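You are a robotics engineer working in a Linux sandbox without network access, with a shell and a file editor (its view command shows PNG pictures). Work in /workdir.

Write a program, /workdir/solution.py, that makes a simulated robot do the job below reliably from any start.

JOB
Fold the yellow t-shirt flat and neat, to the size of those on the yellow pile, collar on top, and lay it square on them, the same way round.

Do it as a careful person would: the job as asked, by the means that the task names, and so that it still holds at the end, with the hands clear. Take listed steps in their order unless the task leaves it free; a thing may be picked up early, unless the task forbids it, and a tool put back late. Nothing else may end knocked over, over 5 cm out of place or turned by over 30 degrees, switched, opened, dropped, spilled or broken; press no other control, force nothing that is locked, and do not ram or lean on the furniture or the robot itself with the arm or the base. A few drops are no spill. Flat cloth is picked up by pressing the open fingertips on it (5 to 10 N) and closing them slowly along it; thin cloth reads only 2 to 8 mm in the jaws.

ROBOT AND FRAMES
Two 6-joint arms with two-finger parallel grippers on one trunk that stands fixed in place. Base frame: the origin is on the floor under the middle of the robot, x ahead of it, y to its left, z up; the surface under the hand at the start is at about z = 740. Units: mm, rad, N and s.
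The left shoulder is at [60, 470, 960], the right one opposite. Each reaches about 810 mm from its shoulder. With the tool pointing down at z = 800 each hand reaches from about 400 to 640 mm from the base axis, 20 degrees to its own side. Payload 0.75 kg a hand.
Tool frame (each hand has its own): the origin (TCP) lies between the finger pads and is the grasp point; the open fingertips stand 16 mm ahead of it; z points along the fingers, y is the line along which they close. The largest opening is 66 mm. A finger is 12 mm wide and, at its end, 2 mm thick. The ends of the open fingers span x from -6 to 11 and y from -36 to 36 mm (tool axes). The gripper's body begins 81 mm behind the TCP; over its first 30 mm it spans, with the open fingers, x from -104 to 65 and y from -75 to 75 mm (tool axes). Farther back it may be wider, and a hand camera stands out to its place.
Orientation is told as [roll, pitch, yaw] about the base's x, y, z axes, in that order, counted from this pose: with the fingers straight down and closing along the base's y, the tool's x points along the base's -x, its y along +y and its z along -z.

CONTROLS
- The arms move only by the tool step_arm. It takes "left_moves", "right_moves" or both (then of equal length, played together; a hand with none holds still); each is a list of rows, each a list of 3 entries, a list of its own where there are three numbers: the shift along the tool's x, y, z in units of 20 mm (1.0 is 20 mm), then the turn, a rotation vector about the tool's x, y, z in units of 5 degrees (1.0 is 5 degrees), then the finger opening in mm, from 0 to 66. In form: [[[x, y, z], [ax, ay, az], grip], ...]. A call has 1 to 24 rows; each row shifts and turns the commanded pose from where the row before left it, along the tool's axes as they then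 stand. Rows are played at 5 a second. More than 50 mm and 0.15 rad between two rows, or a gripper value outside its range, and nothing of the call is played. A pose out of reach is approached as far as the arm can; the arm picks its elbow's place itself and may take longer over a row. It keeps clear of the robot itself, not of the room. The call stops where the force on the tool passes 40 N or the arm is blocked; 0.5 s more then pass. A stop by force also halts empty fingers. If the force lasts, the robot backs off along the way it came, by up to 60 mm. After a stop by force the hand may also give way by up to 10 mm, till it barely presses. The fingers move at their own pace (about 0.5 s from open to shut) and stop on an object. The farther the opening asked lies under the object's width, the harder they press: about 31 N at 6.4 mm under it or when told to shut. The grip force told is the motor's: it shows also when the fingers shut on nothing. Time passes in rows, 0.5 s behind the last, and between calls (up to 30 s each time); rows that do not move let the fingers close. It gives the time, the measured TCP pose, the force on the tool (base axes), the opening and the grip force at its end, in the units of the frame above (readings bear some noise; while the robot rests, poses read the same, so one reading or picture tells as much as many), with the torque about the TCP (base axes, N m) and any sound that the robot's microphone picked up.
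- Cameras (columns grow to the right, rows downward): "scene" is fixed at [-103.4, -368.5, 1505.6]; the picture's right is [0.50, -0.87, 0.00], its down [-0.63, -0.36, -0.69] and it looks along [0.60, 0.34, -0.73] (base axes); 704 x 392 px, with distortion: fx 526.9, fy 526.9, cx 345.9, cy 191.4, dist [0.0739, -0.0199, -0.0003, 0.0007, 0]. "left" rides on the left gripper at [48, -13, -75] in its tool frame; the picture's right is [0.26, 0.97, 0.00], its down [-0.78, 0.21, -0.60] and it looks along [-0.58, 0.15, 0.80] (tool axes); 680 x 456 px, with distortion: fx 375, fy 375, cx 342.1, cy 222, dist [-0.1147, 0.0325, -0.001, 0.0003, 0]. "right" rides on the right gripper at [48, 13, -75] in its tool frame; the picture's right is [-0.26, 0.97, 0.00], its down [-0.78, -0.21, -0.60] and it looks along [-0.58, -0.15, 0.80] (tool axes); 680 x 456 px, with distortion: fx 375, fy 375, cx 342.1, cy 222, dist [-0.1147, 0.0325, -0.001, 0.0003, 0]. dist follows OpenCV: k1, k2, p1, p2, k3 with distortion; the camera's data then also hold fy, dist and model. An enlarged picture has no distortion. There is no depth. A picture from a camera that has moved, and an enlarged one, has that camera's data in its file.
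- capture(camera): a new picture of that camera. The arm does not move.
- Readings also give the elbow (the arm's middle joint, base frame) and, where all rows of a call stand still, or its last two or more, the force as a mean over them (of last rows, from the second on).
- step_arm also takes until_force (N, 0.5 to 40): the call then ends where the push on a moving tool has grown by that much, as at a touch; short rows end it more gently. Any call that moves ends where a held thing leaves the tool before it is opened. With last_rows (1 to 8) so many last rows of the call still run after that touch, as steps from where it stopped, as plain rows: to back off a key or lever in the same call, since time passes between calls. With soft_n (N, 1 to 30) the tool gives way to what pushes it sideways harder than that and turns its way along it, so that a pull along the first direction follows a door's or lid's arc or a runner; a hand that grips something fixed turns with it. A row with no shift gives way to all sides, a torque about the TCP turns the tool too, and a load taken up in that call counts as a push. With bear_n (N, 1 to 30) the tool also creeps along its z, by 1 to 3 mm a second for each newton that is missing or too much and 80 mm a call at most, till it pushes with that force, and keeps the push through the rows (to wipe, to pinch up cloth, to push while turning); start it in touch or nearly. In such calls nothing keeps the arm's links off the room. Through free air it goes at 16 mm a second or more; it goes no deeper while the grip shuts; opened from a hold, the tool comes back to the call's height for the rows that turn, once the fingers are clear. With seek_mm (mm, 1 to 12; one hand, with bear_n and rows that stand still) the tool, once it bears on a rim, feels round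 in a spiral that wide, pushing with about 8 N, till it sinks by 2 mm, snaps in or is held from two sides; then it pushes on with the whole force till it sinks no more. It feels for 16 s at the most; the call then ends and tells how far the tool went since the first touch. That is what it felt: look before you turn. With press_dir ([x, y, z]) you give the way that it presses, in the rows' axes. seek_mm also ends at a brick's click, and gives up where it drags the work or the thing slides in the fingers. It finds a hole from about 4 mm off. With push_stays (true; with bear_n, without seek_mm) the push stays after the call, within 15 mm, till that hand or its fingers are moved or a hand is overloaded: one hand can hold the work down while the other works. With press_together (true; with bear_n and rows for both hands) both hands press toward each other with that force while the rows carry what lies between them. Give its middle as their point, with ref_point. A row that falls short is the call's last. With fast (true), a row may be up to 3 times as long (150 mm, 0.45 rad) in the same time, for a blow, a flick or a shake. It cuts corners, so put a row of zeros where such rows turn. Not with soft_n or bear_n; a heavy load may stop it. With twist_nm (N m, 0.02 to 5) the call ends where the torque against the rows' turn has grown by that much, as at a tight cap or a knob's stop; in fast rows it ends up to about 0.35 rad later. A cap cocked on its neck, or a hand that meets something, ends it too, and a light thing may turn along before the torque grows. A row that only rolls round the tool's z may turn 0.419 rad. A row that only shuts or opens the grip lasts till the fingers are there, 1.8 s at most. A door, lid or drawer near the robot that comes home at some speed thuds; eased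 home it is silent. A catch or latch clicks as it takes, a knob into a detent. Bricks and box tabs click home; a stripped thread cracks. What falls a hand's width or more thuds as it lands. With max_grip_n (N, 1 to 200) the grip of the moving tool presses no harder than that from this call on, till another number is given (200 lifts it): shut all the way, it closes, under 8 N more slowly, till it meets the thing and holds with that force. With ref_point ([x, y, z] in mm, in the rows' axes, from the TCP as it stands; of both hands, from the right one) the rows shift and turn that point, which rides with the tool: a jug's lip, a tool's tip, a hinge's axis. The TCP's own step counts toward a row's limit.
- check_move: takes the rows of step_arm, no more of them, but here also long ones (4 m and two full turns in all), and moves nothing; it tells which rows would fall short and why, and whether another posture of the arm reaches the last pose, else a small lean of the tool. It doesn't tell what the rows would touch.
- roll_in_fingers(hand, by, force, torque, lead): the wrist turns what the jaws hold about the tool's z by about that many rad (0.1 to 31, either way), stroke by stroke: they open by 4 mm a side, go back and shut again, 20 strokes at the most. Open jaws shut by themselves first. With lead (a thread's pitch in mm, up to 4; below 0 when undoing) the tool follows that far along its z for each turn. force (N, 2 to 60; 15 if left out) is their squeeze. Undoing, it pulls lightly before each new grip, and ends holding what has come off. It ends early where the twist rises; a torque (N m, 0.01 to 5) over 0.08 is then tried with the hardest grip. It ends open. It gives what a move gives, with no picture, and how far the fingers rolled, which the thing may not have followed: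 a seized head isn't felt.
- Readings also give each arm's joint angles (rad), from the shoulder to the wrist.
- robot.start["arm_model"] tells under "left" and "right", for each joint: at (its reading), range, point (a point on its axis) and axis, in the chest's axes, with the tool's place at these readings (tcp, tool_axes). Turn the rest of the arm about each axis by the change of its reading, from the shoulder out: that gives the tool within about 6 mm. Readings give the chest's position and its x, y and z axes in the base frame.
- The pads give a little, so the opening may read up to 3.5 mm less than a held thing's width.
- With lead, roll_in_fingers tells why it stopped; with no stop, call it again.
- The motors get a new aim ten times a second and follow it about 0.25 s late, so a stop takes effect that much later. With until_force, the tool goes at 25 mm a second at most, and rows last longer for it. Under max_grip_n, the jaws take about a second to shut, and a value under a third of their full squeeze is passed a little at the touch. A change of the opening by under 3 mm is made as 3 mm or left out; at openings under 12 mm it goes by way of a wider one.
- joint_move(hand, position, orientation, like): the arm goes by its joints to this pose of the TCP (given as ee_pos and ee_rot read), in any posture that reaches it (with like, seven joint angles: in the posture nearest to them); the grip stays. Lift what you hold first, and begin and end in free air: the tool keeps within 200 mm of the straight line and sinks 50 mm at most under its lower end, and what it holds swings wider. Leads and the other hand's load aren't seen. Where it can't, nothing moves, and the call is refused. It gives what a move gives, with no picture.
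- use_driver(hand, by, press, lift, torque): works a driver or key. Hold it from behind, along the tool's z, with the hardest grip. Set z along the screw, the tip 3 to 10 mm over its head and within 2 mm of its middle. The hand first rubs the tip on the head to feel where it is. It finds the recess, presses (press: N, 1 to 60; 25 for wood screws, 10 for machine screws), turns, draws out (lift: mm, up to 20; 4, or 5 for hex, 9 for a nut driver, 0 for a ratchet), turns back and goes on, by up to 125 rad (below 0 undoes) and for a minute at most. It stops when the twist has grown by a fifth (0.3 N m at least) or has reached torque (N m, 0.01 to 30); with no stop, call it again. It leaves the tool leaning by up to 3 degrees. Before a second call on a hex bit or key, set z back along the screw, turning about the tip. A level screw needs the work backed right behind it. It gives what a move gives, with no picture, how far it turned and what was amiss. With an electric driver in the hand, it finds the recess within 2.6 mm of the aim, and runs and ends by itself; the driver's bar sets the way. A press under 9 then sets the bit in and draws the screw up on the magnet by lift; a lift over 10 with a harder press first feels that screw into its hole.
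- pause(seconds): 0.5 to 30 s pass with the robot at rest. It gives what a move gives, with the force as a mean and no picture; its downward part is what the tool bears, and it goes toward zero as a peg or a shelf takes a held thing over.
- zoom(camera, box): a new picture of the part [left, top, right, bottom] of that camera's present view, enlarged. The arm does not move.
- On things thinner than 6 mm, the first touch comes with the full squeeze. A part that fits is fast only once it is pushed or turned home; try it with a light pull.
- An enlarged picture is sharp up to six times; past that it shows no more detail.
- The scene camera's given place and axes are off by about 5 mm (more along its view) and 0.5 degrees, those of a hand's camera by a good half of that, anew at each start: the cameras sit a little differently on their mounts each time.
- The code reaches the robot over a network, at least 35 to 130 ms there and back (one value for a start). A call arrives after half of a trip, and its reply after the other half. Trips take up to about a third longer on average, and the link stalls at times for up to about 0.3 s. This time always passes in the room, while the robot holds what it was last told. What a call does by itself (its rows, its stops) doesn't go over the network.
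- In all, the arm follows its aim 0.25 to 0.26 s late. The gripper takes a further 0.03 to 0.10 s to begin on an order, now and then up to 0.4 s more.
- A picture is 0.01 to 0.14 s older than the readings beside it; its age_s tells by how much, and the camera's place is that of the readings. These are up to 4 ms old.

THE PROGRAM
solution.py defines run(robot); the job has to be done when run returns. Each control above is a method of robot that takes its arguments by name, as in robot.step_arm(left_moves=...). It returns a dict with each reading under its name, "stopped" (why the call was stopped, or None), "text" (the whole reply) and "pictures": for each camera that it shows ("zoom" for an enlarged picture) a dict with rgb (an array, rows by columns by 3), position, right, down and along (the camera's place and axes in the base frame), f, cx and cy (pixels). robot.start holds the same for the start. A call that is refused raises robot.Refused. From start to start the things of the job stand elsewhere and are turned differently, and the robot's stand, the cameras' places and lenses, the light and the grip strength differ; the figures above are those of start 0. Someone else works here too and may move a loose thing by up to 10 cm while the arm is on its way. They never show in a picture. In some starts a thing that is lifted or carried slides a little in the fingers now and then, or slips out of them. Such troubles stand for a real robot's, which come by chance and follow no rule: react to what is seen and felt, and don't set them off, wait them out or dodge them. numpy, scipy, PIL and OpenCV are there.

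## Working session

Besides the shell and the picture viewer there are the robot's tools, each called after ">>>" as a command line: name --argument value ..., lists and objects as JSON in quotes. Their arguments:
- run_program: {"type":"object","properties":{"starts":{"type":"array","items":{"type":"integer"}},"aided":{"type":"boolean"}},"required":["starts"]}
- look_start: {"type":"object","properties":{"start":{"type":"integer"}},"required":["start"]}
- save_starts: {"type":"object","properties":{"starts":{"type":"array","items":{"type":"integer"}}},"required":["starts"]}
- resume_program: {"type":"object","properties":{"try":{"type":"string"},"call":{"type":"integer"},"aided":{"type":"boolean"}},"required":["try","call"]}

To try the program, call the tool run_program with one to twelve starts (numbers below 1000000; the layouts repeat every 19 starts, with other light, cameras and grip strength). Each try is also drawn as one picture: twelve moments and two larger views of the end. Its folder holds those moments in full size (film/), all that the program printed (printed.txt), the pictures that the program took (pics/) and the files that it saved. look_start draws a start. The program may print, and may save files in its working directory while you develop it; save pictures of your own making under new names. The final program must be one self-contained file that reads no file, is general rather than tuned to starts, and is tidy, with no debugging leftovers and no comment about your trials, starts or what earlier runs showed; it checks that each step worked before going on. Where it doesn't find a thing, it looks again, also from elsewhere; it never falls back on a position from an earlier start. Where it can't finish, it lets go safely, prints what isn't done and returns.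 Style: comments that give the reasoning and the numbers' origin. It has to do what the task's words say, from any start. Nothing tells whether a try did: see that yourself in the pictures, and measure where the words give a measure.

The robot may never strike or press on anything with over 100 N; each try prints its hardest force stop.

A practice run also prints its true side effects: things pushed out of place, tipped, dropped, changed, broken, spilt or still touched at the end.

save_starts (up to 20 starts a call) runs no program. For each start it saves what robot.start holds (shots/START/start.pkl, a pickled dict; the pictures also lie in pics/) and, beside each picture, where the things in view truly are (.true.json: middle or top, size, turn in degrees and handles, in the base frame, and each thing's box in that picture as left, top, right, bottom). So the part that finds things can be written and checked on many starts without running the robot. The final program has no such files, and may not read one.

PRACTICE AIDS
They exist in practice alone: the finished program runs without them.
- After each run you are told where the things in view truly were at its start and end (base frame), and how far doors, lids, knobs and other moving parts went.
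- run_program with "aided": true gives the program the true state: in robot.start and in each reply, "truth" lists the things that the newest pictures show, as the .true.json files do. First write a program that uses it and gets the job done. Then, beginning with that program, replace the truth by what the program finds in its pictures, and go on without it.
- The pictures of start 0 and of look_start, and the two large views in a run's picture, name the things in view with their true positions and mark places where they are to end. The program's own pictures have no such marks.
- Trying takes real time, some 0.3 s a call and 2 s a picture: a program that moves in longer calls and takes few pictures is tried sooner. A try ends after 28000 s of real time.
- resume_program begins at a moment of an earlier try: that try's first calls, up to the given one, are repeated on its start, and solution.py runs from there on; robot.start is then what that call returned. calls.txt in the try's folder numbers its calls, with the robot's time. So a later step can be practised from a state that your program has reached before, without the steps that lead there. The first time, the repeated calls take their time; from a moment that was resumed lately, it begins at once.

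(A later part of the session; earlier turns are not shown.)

View /workdir/pics/a.jpg

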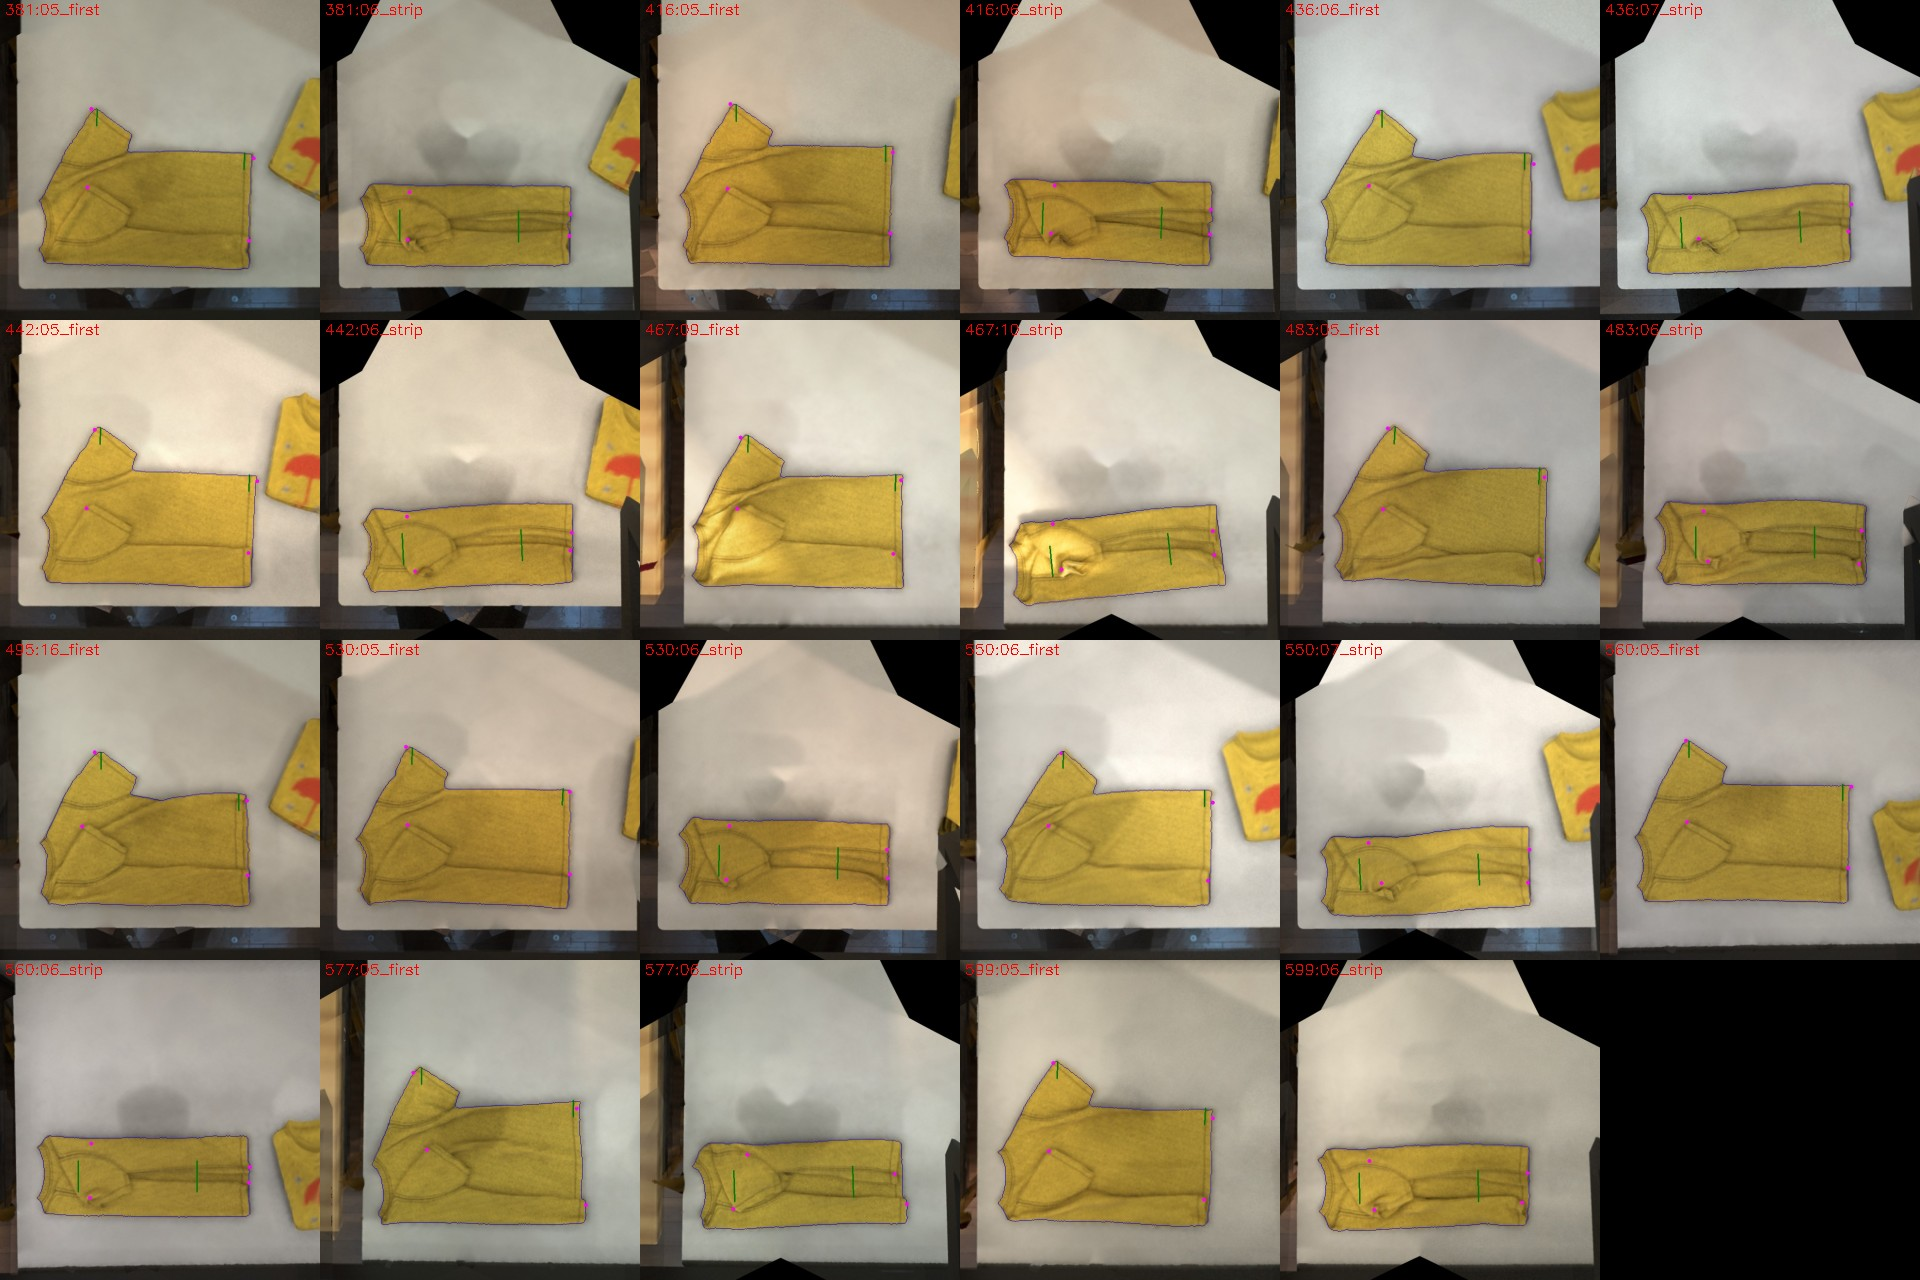

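```bash
cd /workdir && cat mk.sh && cat dev/h1.py && cat dev/final.py && wc -l src/*.py && cat src/f_job.py src/g_run.py
```

```text
#!/bin/sh
cd /workdir && cat src/*.py dev/dbg.py dev/which.py "$@" > solution.py
def go(J):
    n=which(J); R=np.random.default_rng(int(abs(J.right.offset[3])*1e7))
    VAR.update(lax=6,close=12,span=R.choice([323,334]),ride=R.choice([50,75])); log('VAR',n,VAR['span'],VAR['ride'])
    J.work(moves=16)
def run(robot): main(robot,go)
import ast,glob,re
s=''.join(open(f).read() for f in sorted(glob.glob('/workdir/src/*.py'))); L=s.split('\n'); drop=set()
for n in ast.walk(ast.parse(s)):
    if isinstance(n,ast.Expr) and isinstance(n.value,ast.Call) and getattr(n.value.func,'id','') in('log','draw'): drop|=set(range(n.lineno-1,n.end_lineno))
s='\n'.join(l for i,l in enumerate(L) if i not in drop and l.strip()!='self.top = top')
ast.parse(s); open('/workdir/solution.py','w').write(s); print(len(s.split('\n')),'lines; longest',max(map(len,s.split('\n'))),'VAR',s.count('VAR'))
  488 src/a_motion.py
  180 src/b_camera.py
   86 src/c_top.py
  134 src/d_shirt.py
  209 src/e_work.py
  495 src/f_job.py
   12 src/g_run.py
 1604 total


# ----------------------------------------------------------------- the job

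VAR = dict(span=333, fspan=385, ride=75, first=(38, 52), x0=255, d=14, inset=11, diag=1.3, opening=36, wring=2.5, taut=4, cant=0.85, narrow=8, drag=86, path=[(-0.16,0,80,0.15,25),(0.3,-25,85,0.45,30),(0.8,-45,70,0.85,30),(0.97,24,42,1,20),(1,8,32,1,20)], tuft=(15, 15), comb=40, glide=50, side_h=(395, 375), lax=0, rs=55, handicap=15, close=17)
FAR = 605.0   # the farthest x at which both hands can lay cloth down


def tip_grab(cloth, tip, depth=14):
    inward = cloth.inward(tip)
    return Grab(tip + depth * inward, across(inward))


def towing(start, goal, hitch):
    """The frames that a packet passes from start to goal, towed by its point `hitch`.

    Sliding on its whole underside, it trails like a cart whose axle lies
    behind its middle by (radius of gyration) squared over the hitch's distance.
    """
    axle = -hitch * (start.size @ start.size / 12) / (hitch @ hitch)
    first, last = start.place(axle), goal.place(axle)
    handle = unit(hitch) * length(last - first) / 3
    controls = np.array([first, first + start.way(handle), last - goal.way(handle), last])
    curve, shares = BPoly(controls[:, None], [0, 1]), np.linspace(0, 1, 13)
    ups = direction(heading(curve(shares, 1)) - heading(hitch))
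    return [Frame(point - Frame(point, up).way(axle), up, start.size) for point, up in zip(curve(shares), ups)]


def hitches(size):
    """Points by a packet's right edge where a pinch takes all layers, each with its way outward.

    The surer one is in the corner of the fold; the other keeps 40 mm from where the hem ends.
    """
    rims = [(-size / 2, unit([-1, -1])), (size / 2 * (1, -1) - (VAR["rs"], 0), unit([0, -1]))]
    return [(rim - 17 * outward, outward) for rim, outward in rims]


def check_rectangle(cloth, box, size, name):
    """The task's measures, less 3 mm for the cameras: size within 25 mm, nothing sticking out by 15."""
    up, left = box.axes
    bulges = []
    for outward, along, (depth, breadth) in ((left, up, box.size[::-1]), (-left, up, box.size[::-1]),
                                             (-up, left, box.size)):
        rims = [cloth.rim(box.origin + share * breadth * along, outward) for share in np.linspace(-0.35, 0.35, 9)]
        bulges.append(depth / 2 - np.median((rims - box.origin) @ outward))
    log("  RECT", name, box.origin, np.degrees(heading(box.up)).round(), box.size, "bulges", np.array(bulges),
        "fill", round(cloth.area / np.prod(box.size), 2), "lump", round(cloth.lump, 1),
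        "print", box.local(cloth.red.mean(0)) - (box.size[0] / 2, 0) if len(cloth.red) else "")
    require(np.all(np.abs(box.size - size) < 22 + VAR["lax"]), f"{name} is not of the right size")
    require(max(bulges) < 14 + VAR["lax"], f"something sticks out of {name}")


class Job(Worker):
    """The steps of the job. Each one first checks that the shirt lies as it needs it."""

    def __init__(self, robot):
        super().__init__(robot)
        # Four views of the table's middle, so that the fingers hide nothing.
        self.table_stops = [{arm: (x, y * arm.side - 30, 520) for arm in self.arms}
                            for x, y in ((500, 125), (400, 190))]
        self.more_stops = [{self.left: (330, 60, 560), self.right: (520, -400, 520)}]
        self.steps = [self.spread, self.fold_first_side, self.fold_second_side, self.turn_strip,
                      self.fold_in_half, self.slide_to_runway, self.tow_onto_pile, self.square_up]
        self.blind_moves = self.side_moves = 0
        self.mishaps = 0   # interrupted moves in a row

    def work(self, due=1, moves=50):
        """Look, and take the step that is due or else the last one before it that fits."""
        tried = []
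        for _ in range(moves):
            try:
                shirt = self.see_shirt()
            except Interrupted as trouble:
                print(f"Looking again: {trouble}.")
                self.withdraw()
                shirt = self.see_shirt()
            # Aim well within the task's 25 mm, but do not pull the shirt about for the last few.
            if self.lies_on_pile(shirt, (VAR["close"], 20, 23, 25)[tried[-3:].count(self.square_up)]):
                return
            for step in self.steps[due::-1]:
                try:
                    require(step == self.spread or tried[-4:] != [step] * 4, "four tries of this step were in vain")
                    step(shirt)
                    self.mishaps = 0
                except (Untidy, Unreachable) as trouble:
                    log("  NOT", step.__name__, trouble)
                    if self.steps.index(step) == due > 1 and not self.mishaps:
                        print(f"Going back: {trouble}.")
                    continue
                except Interrupted as trouble:
                    print(f"Looking again: {trouble}.")
                    self.mishaps += 1
                break
            log("  DID", step.__name__)
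            tried.append(step)
            due = self.steps.index(step) + 1
        raise GiveUp("the shirt does not lie neatly folded on the pile")

    # Looking

    def yellow_things(self, top, least_area=8000):
        return pieces(top.cloth & (MAP[..., 1] < self.room.left + 15), least_area)

    def prepare(self):
        """Calibrate the arms on the shirt's weave, then find the table's edges and the pile."""
        views = []
        for stops in (self.table_stops, self.more_stops):
            views += self.views_from(stops)
            centres = [places(mask).mean(0) for view in views
                       for mask in self.yellow_things(TopView([view], 30), 5000)]
            # Both hands' cameras must get near it, so it has to lie between the arms.
            centres = [centre for centre in centres if abs(centre[1]) < 270]
            if centres and self.calibrate(above(np.median(centres, axis=0), 22), views) > 0.6:
                break
        else:
            raise GiveUp("the shirt was not seen well enough to calibrate the arms; it is not folded")
        room = self.room
        for x in (440, 330, 550):
            views += self.views_from([{self.right: (x, y, 500)} for y in (-330, -450)])
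            top = TopView(views)
            room.near, room.far, room.left, room.right = top.table_edges()
            things = [Cloth(mask, top.red, top.relief(mask)) for mask in self.yellow_things(top)]
            if len(things) >= 2:
                break
        else:
            raise GiveUp("the shirt and the yellow pile were not both found; the shirt is not folded")
        # The pile is the one that fills its rectangle and shows the whole print.
        pile = max(things, key=lambda thing: thing.area / np.prod(thing.box(AHEAD[:2]).size) + 0.2 * thing.print_share)
        room.pile, room.pile_height = pile.box(AHEAD[:2]), np.median(pile.heights)
        self.see_pile()

    def shirt_mask(self, top):
        """The cloth that holds the shirt, if any, and whether the pile is a part of it."""
        footprint = self.room.pile.outside(MAP[..., :2]) < 0
        things = [(mask, np.mean(mask[footprint]) > 0.1) for mask in self.yellow_things(top)]
        return min(things, key=lambda thing: thing[1], default=(None, False))

    def see_shirt(self):
        for stops in (self.table_stops, self.more_stops + self.table_stops):
            top = self.look(stops)
            self.scene = self.scene_colours()
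            mask, joined = self.shirt_mask(top)
            points = self.room.pile.corners() if mask is None else places(mask)
            x, y = points.mean(0)
            if joined or x > 540 or y < -200:   # at the rim of those views
                if length(points - (x, y)).max() < 260:   # the close views hold all of it
                    top = self.look_closely((x, y), self.room.pile_height + 15 if joined else 10)
                else:
                    top = TopView(top.views + self.look_closely((x, y), 3).views)
                    self.top = top
                mask, joined = self.shirt_mask(top)
            if mask is not None:
                heights = top.relief(mask)
                for part in self.without_pile(mask, heights) if joined else [mask]:
                    return Cloth(part, top.red, heights)
        raise GiveUp("the shirt is no longer to be seen; it is not folded and on the pile")

    def without_pile(self, mask, heights):
        """Where it touches the pile, the shirt is what rises over the pile's top or lies beyond it."""
        mask = mask & ((heights > self.room.pile_height + 10) | (self.room.pile.outside(MAP[..., :2]) > 12))
        return pieces(cv2.morphologyEx(np.uint8(ndimage.binary_fill_holes(mask)), cv2.MORPH_OPEN, disc(8)), 12000)

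    def see_pile(self):
        """Measure the pile's top shirt. Its print lies toward the end without the collar."""
        room = self.room
        top = self.look_closely(room.pile.origin, room.pile_height - 5)
        footprint = room.pile.outside(MAP[..., :2]) < 0
        mask = max(self.yellow_things(top), key=lambda mask: mask[footprint].sum(), default=footprint)
        red, heights = top.red, top.relief(mask)
        level = cv2.morphologyEx(np.uint8(mask & (heights > 0.65 * room.pile_height)), cv2.MORPH_OPEN, disc(10))
        for part in pieces(ndimage.binary_fill_holes(level), 20000):
            top = Cloth(part, red, heights)
            frame = top.box(AHEAD[:2])
            long_way = frame.axes[np.argmax(frame.size)]
            if top.print_share > 0.3:
                room.pile = top.box(long_way * np.sign(long_way @ (frame.origin - top.red.mean(0))))
                room.pile.size += 7   # its rounded edges reach a little beyond the level top
                room.pile_height = np.median(top.heights)
                return
        raise Interrupted("the pile's top was not made out")

    # Spreading

    def spread(self, shirt):
        """Hang the shirt by ever better points until it lies flat, face up, collar to the left.

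        Hung by any tip, a true corner sinks lowest. Hung by both of these,
        one half falls open and shows a sleeve and the hem corner below it.
        Hung by those two, the whole shirt opens.
        """
        flanks = self.open_flanks(shirt)
        for sleeve, hem, side in flanks * (self.side_moves < 3 and self.mishaps < 2):
            if unit(sleeve - hem)[1] > -0.3:   # or else the arms would cross
                with suppress(Unreachable):
                    return self.hang_by_side(shirt, sleeve, hem, side)
        drawn_out = self.blind_moves in (1, 2) and np.ptp(shirt.edge, axis=0).sum() > 480
        if drawn_out and not flanks and self.mishaps < 2:
            with suppress(Unreachable):
                return self.hang_by_ends(shirt, again=self.blind_moves == 2)
        # Drawn by the collar, it comes to lie collar to the left. Where that is not known, take
        # the tips that stick out most, best on the far side, where there is room.
        collars = [pinned([NECK], (SLEEVE, HEM), (sleeve, hem), side)[0] for sleeve, hem, side in flanks]
        tips = sorted(shirt.edge, key=lambda tip: -length(tip - shirt.centre) - 0.3 * tip[0])[::25]
        tips = [shirt.corner(spot, unit(spot - shirt.centre)) for spot in collars[:1]] + tips
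        return self.drag_out(shirt, np.roll(tips, -(self.mishaps // 3), axis=0))

    @staticmethod
    def side_corners(shirt, shape, side):
        return (shirt.corner(shape.place(SLEEVE, side), shape.way((0.4, 1), side)),
                shirt.corner(shape.place(HEM, side), shape.way((-1, 1), side)))

    def open_flanks(self, shirt):
        """The sides that the outline shows, then those whose corners lie near their places in the flat shape."""
        if shirt.area < 0.5 * FLAT_AREA:
            return []
        shape, flanks = shirt.flat_shape, shirt.flanks()
        if shirt.agreement(shape.place(dotted(SHAPE))) > 0.3:
            for side in (1, -1):
                sleeve, hem = self.side_corners(shirt, shape, side)
                misses = length(np.array([sleeve, hem]) - shape.place([SLEEVE, HEM], side))
                if np.all(misses < (80, 45)) and 295 < length(sleeve - hem) < 375:
                    flanks.append((sleeve, hem, side))
        return flanks

    def drag_out(self, shirt, tips):
        """Hang the shirt by one tip and draw it out across the table, tip to the left."""
        near = max(300, self.room.near + 50)

        def option(tip, share):
            grab = tip_grab(shirt, tip)
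            twist = share * wrap(np.radians(130) - heading(grab.spot - shirt.centre))
            return [grab], [Station([(*grab.spot, 300)]), Station([(600, -210, 470)], twist / 2),
                            Station([(near / 2 + 290, -40, 210)], twist), Station([(near, 110, 12)], twist)]

        self.blind_moves = self.side_moves = 0
        self.move_cloth(option(tip, share) for tip in tips for share in (1, 0.5, 0))
        self.blind_moves = 1

    def hang_by_ends(self, shirt, again):
        """Hang it by its two ends or, if that has not opened it, by one and what then hung lowest."""
        edge = shirt.edge[::2]
        ends = edge[list(np.unravel_index(length(edge[:, None] - edge).argmax(), (len(edge),) * 2))]
        right, left = sorted(ends, key=lambda end: end @ (-0.3, 1))
        if again:
            right = edge[np.argmax(np.abs((edge - left) @ across(unit(right - left))) + 0.3 * length(edge - left))]
        grabs = [tip_grab(shirt, left), tip_grab(shirt, right)]
        # Ends that lie far apart are taut already, and the tufts in the jaws take up cloth.
        span = 0.92 * length(grabs[0].spot - grabs[1].spot) + 25
        near, left = max(295, self.room.near + 40), self.room.left - max(60, 245 - span / 2)
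        near_gap, far_gap = self.room.pile.outside(np.array([(near, left - span), (FAR, left - span)]))
        self.hang_and_lay(grabs, span, 390 if again else 340, far_gap > min(near_gap, 25), near, left)
< truncated lines 274-278 >
...b(shirt, sleeve), tip_grab(shirt, hem)]
        # 345 mm is the way between the two pinches round the armpit, just taut.
        self.hang_and_lay(grabs, VAR['span'], np.array(VAR["side_h"]), away=(side < 0) == (shirt.print_share > 0.15),
                          near=max(250, self.room.near + 15), left=self.room.left - 68, glide=VAR["glide"])
        self.blind_moves, self.side_moves = 0, self.side_moves + 1

    def hang_and_lay(self, grabs, span, height, away, near, left, glide=0):
        """Hang the shirt between the hands and draw it down onto the table, away from the robot or toward it."""
        twist = wrap(np.pi / 2 - heading(grabs[0].spot - grabs[1].spot))
        sense = 1 if away else -1

        def way(spare):
            first, last = (near + 0.6 * spare, FAR - spare)[::sense]

            def at(x, heights, **more):
                return Station([(x, y - 0.6 * spare, z) for y, z in zip((left, left - span), heights * np.ones(2))],
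                               twist, **more)

            return [Station([(*grab.spot, 100) for grab in grabs]), at(last - 50 * sense, height),
                    at(first, height, step=80), *[at(first + glide * sense, height - glide)] * (glide > 0),
                    at(first + (120 + 0.3 * glide) * sense, 110, step=70), at(last - 65 * sense, 40),
                    at(last, 10, lean=(-0.6 * sense, 0), care=0.8, step=30)]

        self.move_cloth((grabs, way(spare)) for spare in (0, 25, 50))

    # Folding

    @property
    def widths(self):
        """The strip's width at the shoulders and at the hem.

        Soft folds spread by about 10 mm, and the hem half is to hide under the other.
        """
        return self.room.pile.size[1] - np.array([14, 17])

    def fold_first_side(self, shirt):
        """Lift the far fold line and lay the shirt back face down, with that side folded on top."""
        shape = shirt.flat_shape
        require(shirt.print_share > 0.6 and shirt.area > 0.8 * FLAT_AREA and shape.up[1] > 0.7,
                "the shirt does not lie open, face up and with its collar to the left")
        for line in ([(0, 50), HEM, (100, 155)], [(412, 0), NECK, (398, 100)]):
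            # Small tucks fall out as it hangs, so the check eases with each try to shake them out.
            require(shirt.agreement(shape.place(dotted(line), -1), 18 + 4 * self.side_moves) > 0.65,
                    "the far hem corner or shoulder is out of place")
        out = shape.way((0, -1))
        shoulder, hem = self.widths / 2 + ROLL
        neck = shirt.corner(shape.place(NECK, -1), shape.up, 25)
        corner = self.side_corners(shirt, shape, -1)[1]
        if length(corner - shape.place(HEM, -1)) > 22:   # it is tucked under
            corner = shape.place(HEM, -1)
        spots = [shirt.rim(neck + (shoulder - NECK[1]) * out, shape.up, 18),
                 shirt.rim(corner + (hem - HEM[1]) * out, -shape.up, 14)]
        self.blind_moves = self.side_moves = 0
        self.hang_and_lay([Grab(spot, out, opening) for spot, opening in zip(spots, VAR["first"])], VAR['fspan'], 335,
                          away=False, near=max(265, self.room.near + 22), left=min(165, self.room.left - 55))

    def fold_second_side(self, shirt):
        """Carry the far sleeve and hem corner over to their mirror places."""
        rows = np.linspace(*np.percentile(shirt.points[:, 1], [8, 88]), 15)
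        crease = np.array([shirt.rim(np.array([400, y]), -AHEAD[:2]) for y in rows])
        up = unit([np.polyfit(crease[:, 1], crease[:, 0], 1)[0], 1])
        out = -across(up)
        shape = Frame(shirt.rim(crease.mean(0) + self.widths.mean() / 2 * out, -up), up)
        sleeve = shirt.corner(shape.place(SLEEVE, -1), shape.way((0.2, -1)), 60)
        hem = self.side_corners(shirt, shape, -1)[1]
        misses = length(np.array([sleeve, hem]) - shape.place([SLEEVE, HEM], -1))
        log("  first side lump", shirt.lump, np.ptp(crease @ out), misses, shape.local(np.array([sleeve, hem])).ravel())
        require(shirt.print_share < 0.15 and np.ptp(crease @ out) < 18 and np.all(misses < (40, 30)),
                "the first side's fold is not straight and flat")
        grabs = [Grab(tip_grab(shirt, sleeve, 18).spot, out), Grab(hem + 14 * up - 13 * out, out)]
        flaps = [(grab.spot - crease.mean(0)) @ out - width + VAR['narrow'] for grab, width in zip(grabs, self.widths)]

        def at(share, rise, **more):   # the tuft in the jaws takes up 15 mm of each flap
            return Station([(*(grab.spot - share * (2 * flap - 2 * ROLL - tuft) * out - 4 * up), 14 + rise * flap)
                            for grab, flap, tuft in zip(grabs, flaps, VAR["tuft"])], step=25, **more)

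        way = [at(0.2, 0.4), at(0.5, 0.55), at(0.8, 0.35), at(1, 0, lean=0.8 * out, care=1)]
        self.move_cloth([(grabs, way)], comb=-VAR["comb"] * out)

    def neat_strip(self, shirt):
        strip = shirt.box(unit([-1, 1]))
        strip = shirt.box(strip.axes[np.argmax(strip.size)] * np.sign(strip.axes[np.argmax(strip.size)] @ (-1, 1)))
        require(shirt.print_share < 0.15, "the strip does not lie face down")
        check_rectangle(shirt, strip, (NECK[0] + 8, self.widths[0]), "the strip")
        return strip

    def turn_strip(self, shirt):
        """Turn the collar toward the robot, so that each hand meets a shoulder from its own side."""
        strip = self.neat_strip(shirt)
        goal = np.array([max(VAR["x0"], self.room.near + 5) + strip.size[0] / 2, 0])
        twists = np.linspace(0, angle_from(strip.up, -AHEAD[:2]), 7)
        frames = [Frame(origin, direction(heading(strip.up) + twist))
                  for origin, twist in zip(np.linspace(strip.origin, goal, 7), twists)]

        def option(points):
            return ([Grab(strip.place(point), strip.axes[1], 64, PRESSED / 2) for point in points],
                    [Station([(*frame.place(point), PRESSED / 2) for point in points], twist, care=2, pressing=True)
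                     for frame, twist in zip(frames[1:], twists[1:])])

        self.slide_cloth(option([(135, 0), (-back, 0)]) for back in (110, 90, 70))

    def fold_in_half(self, shirt):
        """Roll the shoulders over to the hem, which brings the front and the collar on top.

        The hands stay low, so that the sleeves never hang and slump. They keep the
        shoulders taut and roll with them, or the collar would stay curled back.
        """
        strip = self.neat_strip(shirt)
        up, left = strip.axes
        require(up[0] < -0.95, "the strip's collar is not toward the robot")
        sides = (-left, left)
        edges = [shirt.rim(strip.place((strip.size[0] / 2 - 45, 0)), side, VAR["d"]) for side in sides]
        grabs = [Grab(shirt.rim(edge, up, VAR["inset"]), unit(up + VAR["diag"] * side), VAR["opening"], 3) for edge, side in zip(edges, sides)]

        def at(ahead, aside, height, wring, step):
            twist = aside / 200
            middle = (grabs[0].spot + grabs[1].spot) / 2
            ends = np.array([(*(grab.spot - middle + VAR["taut"] * side), 0) for grab, side in zip(grabs, sides)])
            tips = ends @ about(UP, twist).T + (*(middle + ahead * up + aside * sides[0]), 0)
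            tips[:, 2] = height
            return Station(tips, twist, care=0.3, step=step, wring=wring * VAR["wring"], cant=VAR["cant"])

        def way(short):
            # The lift draws the hem nearer. The fold moves half as far as the hands, and its roll adds 13 mm to the packet.
            end = VAR["drag"] + short - 2 * (self.room.pile.size[0] - 13)
            return [at(share * end, *more) for share, *more in VAR["path"]]

        self.move_cloth((grabs, way(short)) for short in (0, 15))

    # Stacking

    def rough_packet(self, shirt):
        """The folded shirt's rectangle. Its collar points ahead at first and is then turned as the pile lies."""
        require(shirt.print_share > 0.6, "the packet does not lie face up")
        packet = shirt.box(AHEAD[:2] + self.room.pile.up)
        require(np.all(np.abs(packet.size - self.room.pile.size) < 45), "the packet has lost its shape")
        return packet

    def neat_packet(self, shirt):
        packet = self.rough_packet(shirt)
        check_rectangle(shirt, packet, self.room.pile.size, "the packet")
        collar = packet.local(shirt.red.mean(0)) + (NECK[0] - PRINT[0], 0)
        require(np.all(np.abs(collar - (packet.size[0] / 2, 0)) < 20 + VAR["lax"]), "the collar is not in the middle of its end")
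        require(shirt.lump < 22 + VAR["lax"], "the packet is not smooth")
        return packet

    def lies_apart(self, shirt):
        return self.room.pile.outside(shirt.edge).min() > 0

    def has_room(self, packet, gap):
        """On the table, clear of the walls and by that gap of the pile."""
        room, corners = self.room, packet.corners()
        return (np.all((corners > (room.near - 20, room.right + 20)) & (corners < (room.far - 20, room.left)))
                and room.pile.outside(dotted(corners[[0, 1, 2, 3, 0]])).min() > gap)

    def runways(self, size):
        """Places from which a hitch leads the packet onto the pile, the straightest first."""
        pile = self.room.pile
        (corner, _), (side, _) = hitches(size)
        courses = [(bend, corner, bend) for bend in range(0, 46, 5)]
        courses += [(bend + VAR["handicap"], side, -bend) for bend in range(0, 46, 5)]
        for _, hitch, bend in sorted(courses, key=lambda course: course[0]):
            up = direction(heading(pile.up) + np.radians(bend))
            bearing = direction(heading(pile.way(-hitch)) + 0.65 * np.radians(bend))
            packets = (Frame(pile.origin + distance * bearing, up, size) for distance in range(250, 400, 10))
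            packet = next((packet for packet in packets if self.has_room(packet, 35)), None)
            if packet and length(packet.origin - self.right.shoulder[:2]) < 690:   # the reach for pressing
                yield packet

    def slide_to_runway(self, shirt):
        packet = self.neat_packet(shirt)
        require(self.lies_apart(shirt), "the packet has stopped on the pile's edge")
        self.see_pile()

        def options():
            for goal in self.runways(packet.size):
                stops = [(packet.origin + goal.origin) / 2, *grid((400, -200), (660, 20), 30, 0)[..., :2].reshape(-1, 2)]
                stops.sort(key=lambda stop: length(stop - packet.origin) ** 2 + length(stop - goal.origin) ** 2)
                for stop in stops:   # round the pile by way of a stop, turning all along
                    track = np.r_[dotted([packet.origin, stop, goal.origin], 45), [goal.origin]]
                    twists = np.linspace(0, angle_from(packet.up, goal.up), len(track))
                    frames = [Frame(spot, up, packet.size) for spot, up in zip(track, direction(heading(packet.up) + twists))]
                    if all(self.has_room(frame, 15) for frame in frames[1:]):
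                        for back in (0, 25, 45):   # pressed nearer to its fold, it can be pushed farther
                            yield ([Grab(packet.place((-back, 0)), packet.axes[1], 64, PRESSED)],
                                   [Station([(*frame.place((-back, 0)), PRESSED)], angle, care=2, pressing=True)
                                    for frame, angle in zip(frames[1:], twists[1:])])
                        break

        self.slide_cloth(options())

    def tow_onto_pile(self, shirt):
        """Only the right arm reaches the pile, and a packet that hung from one hand would fall open."""
        if self.lies_apart(shirt):
            packet = self.neat_packet(shirt)
            self.see_pile()
        else:   # it has slipped from the fingers on the way up
            packet = self.rough_packet(shirt)
        pile = self.room.pile
        course = pile.origin - packet.origin
        hitch, outward = max(hitches(packet.size), key=lambda hitch: unit(packet.way(hitch[0])) @ course)
        require(50 < length(course) < 430 and all(abs(angle_from(frame.way(hitch), course)) < 0.6
                                                  for frame in (packet, pile)), "the packet does not point at the pile")
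        outward = packet.way(outward)
        spot = shirt.rim(packet.place(hitch), outward, 19 + 4 * min(self.mishaps, 2))
        hitch = packet.local(spot - 10 * outward)   # the pinch gathers up this much of it
        frames = towing(packet, pile, hitch)[1:]
        spots = np.array([frame.place(hitch) for frame in frames])
        # The hitch rides 75 mm over the pile, so that the edges beside it clear the pile's.
        heights = np.minimum(self.room.ground(spot, 0) + 20 + 1.5 * length(spots - spot),
                             self.room.pile_height + np.minimum(20 + 0.6 * length(spots - spots[-1]), VAR['ride']))
        draw([spots], closed=False)
        way = [Station([(*place, height)], angle_from(packet.up, frame.up), step=22)
               for frame, place, height in zip(frames, spots, heights)]
        self.move_cloth([([Grab(spot, outward, 56 + 5 * min(self.mishaps, 2), PRESSED - 3, 4.5)], way)], exact=True)

    def square_up(self, shirt):
        """Draw the packet into line by its leading part; twisted about its middle, it would wrinkle."""
        packet, pile = self.rough_packet(shirt), self.room.pile
        shift, twist = pile.origin - packet.origin, angle_from(packet.up, pile.up)
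        require(length(shift) < 60 and abs(twist) < 0.5, "the packet has not arrived on the pile")
        # A pull turns it by (shift) x (lever) / (radius of gyration) squared.
        lever = np.clip(twist * (packet.size @ packet.size / 12) / max(length(shift), 1), -70, 70)
        point = packet.local(packet.origin + Frame(0, unit(shift)).way((np.sqrt(75 ** 2 - lever ** 2), -lever)))
        grab = Grab(packet.place(point), unit(across(packet.way(point))), 50, PRESSED)
        end = pile.place(point) + 7 * unit(pile.place(point) - grab.spot)   # the layers give this much before it slides
        goal = Station([(*end, self.room.ground(pile.origin, 0) + PRESSED)], twist, care=2, pressing=True)
        self.slide_cloth([([grab], [goal])])

    def lies_on_pile(self, shirt, tolerance):
        pile = self.room.pile
        if length(shirt.centre - pile.origin) > 50:
            return False
        try:
            packet = self.neat_packet(shirt)
        except Untidy:
            return False
        miss = np.abs(pile.local(packet.corners()) - pile.local(pile.corners())).max()
        log("  STACK off", pile.local(packet.origin), np.degrees(angle_from(pile.up, packet.up)).round(1), "corners", miss.round(1))
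        return miss < tolerance


def run(robot):
    job = Job(robot)
    try:
        job.prepare()
        job.work()
    except GiveUp as reason:
        print(f"Not done: {reason}.")
    except Interrupted as reason:
        print(f"Not done: the shirt is not known to lie folded on the pile, as {reason}.")
    job.withdraw()
```

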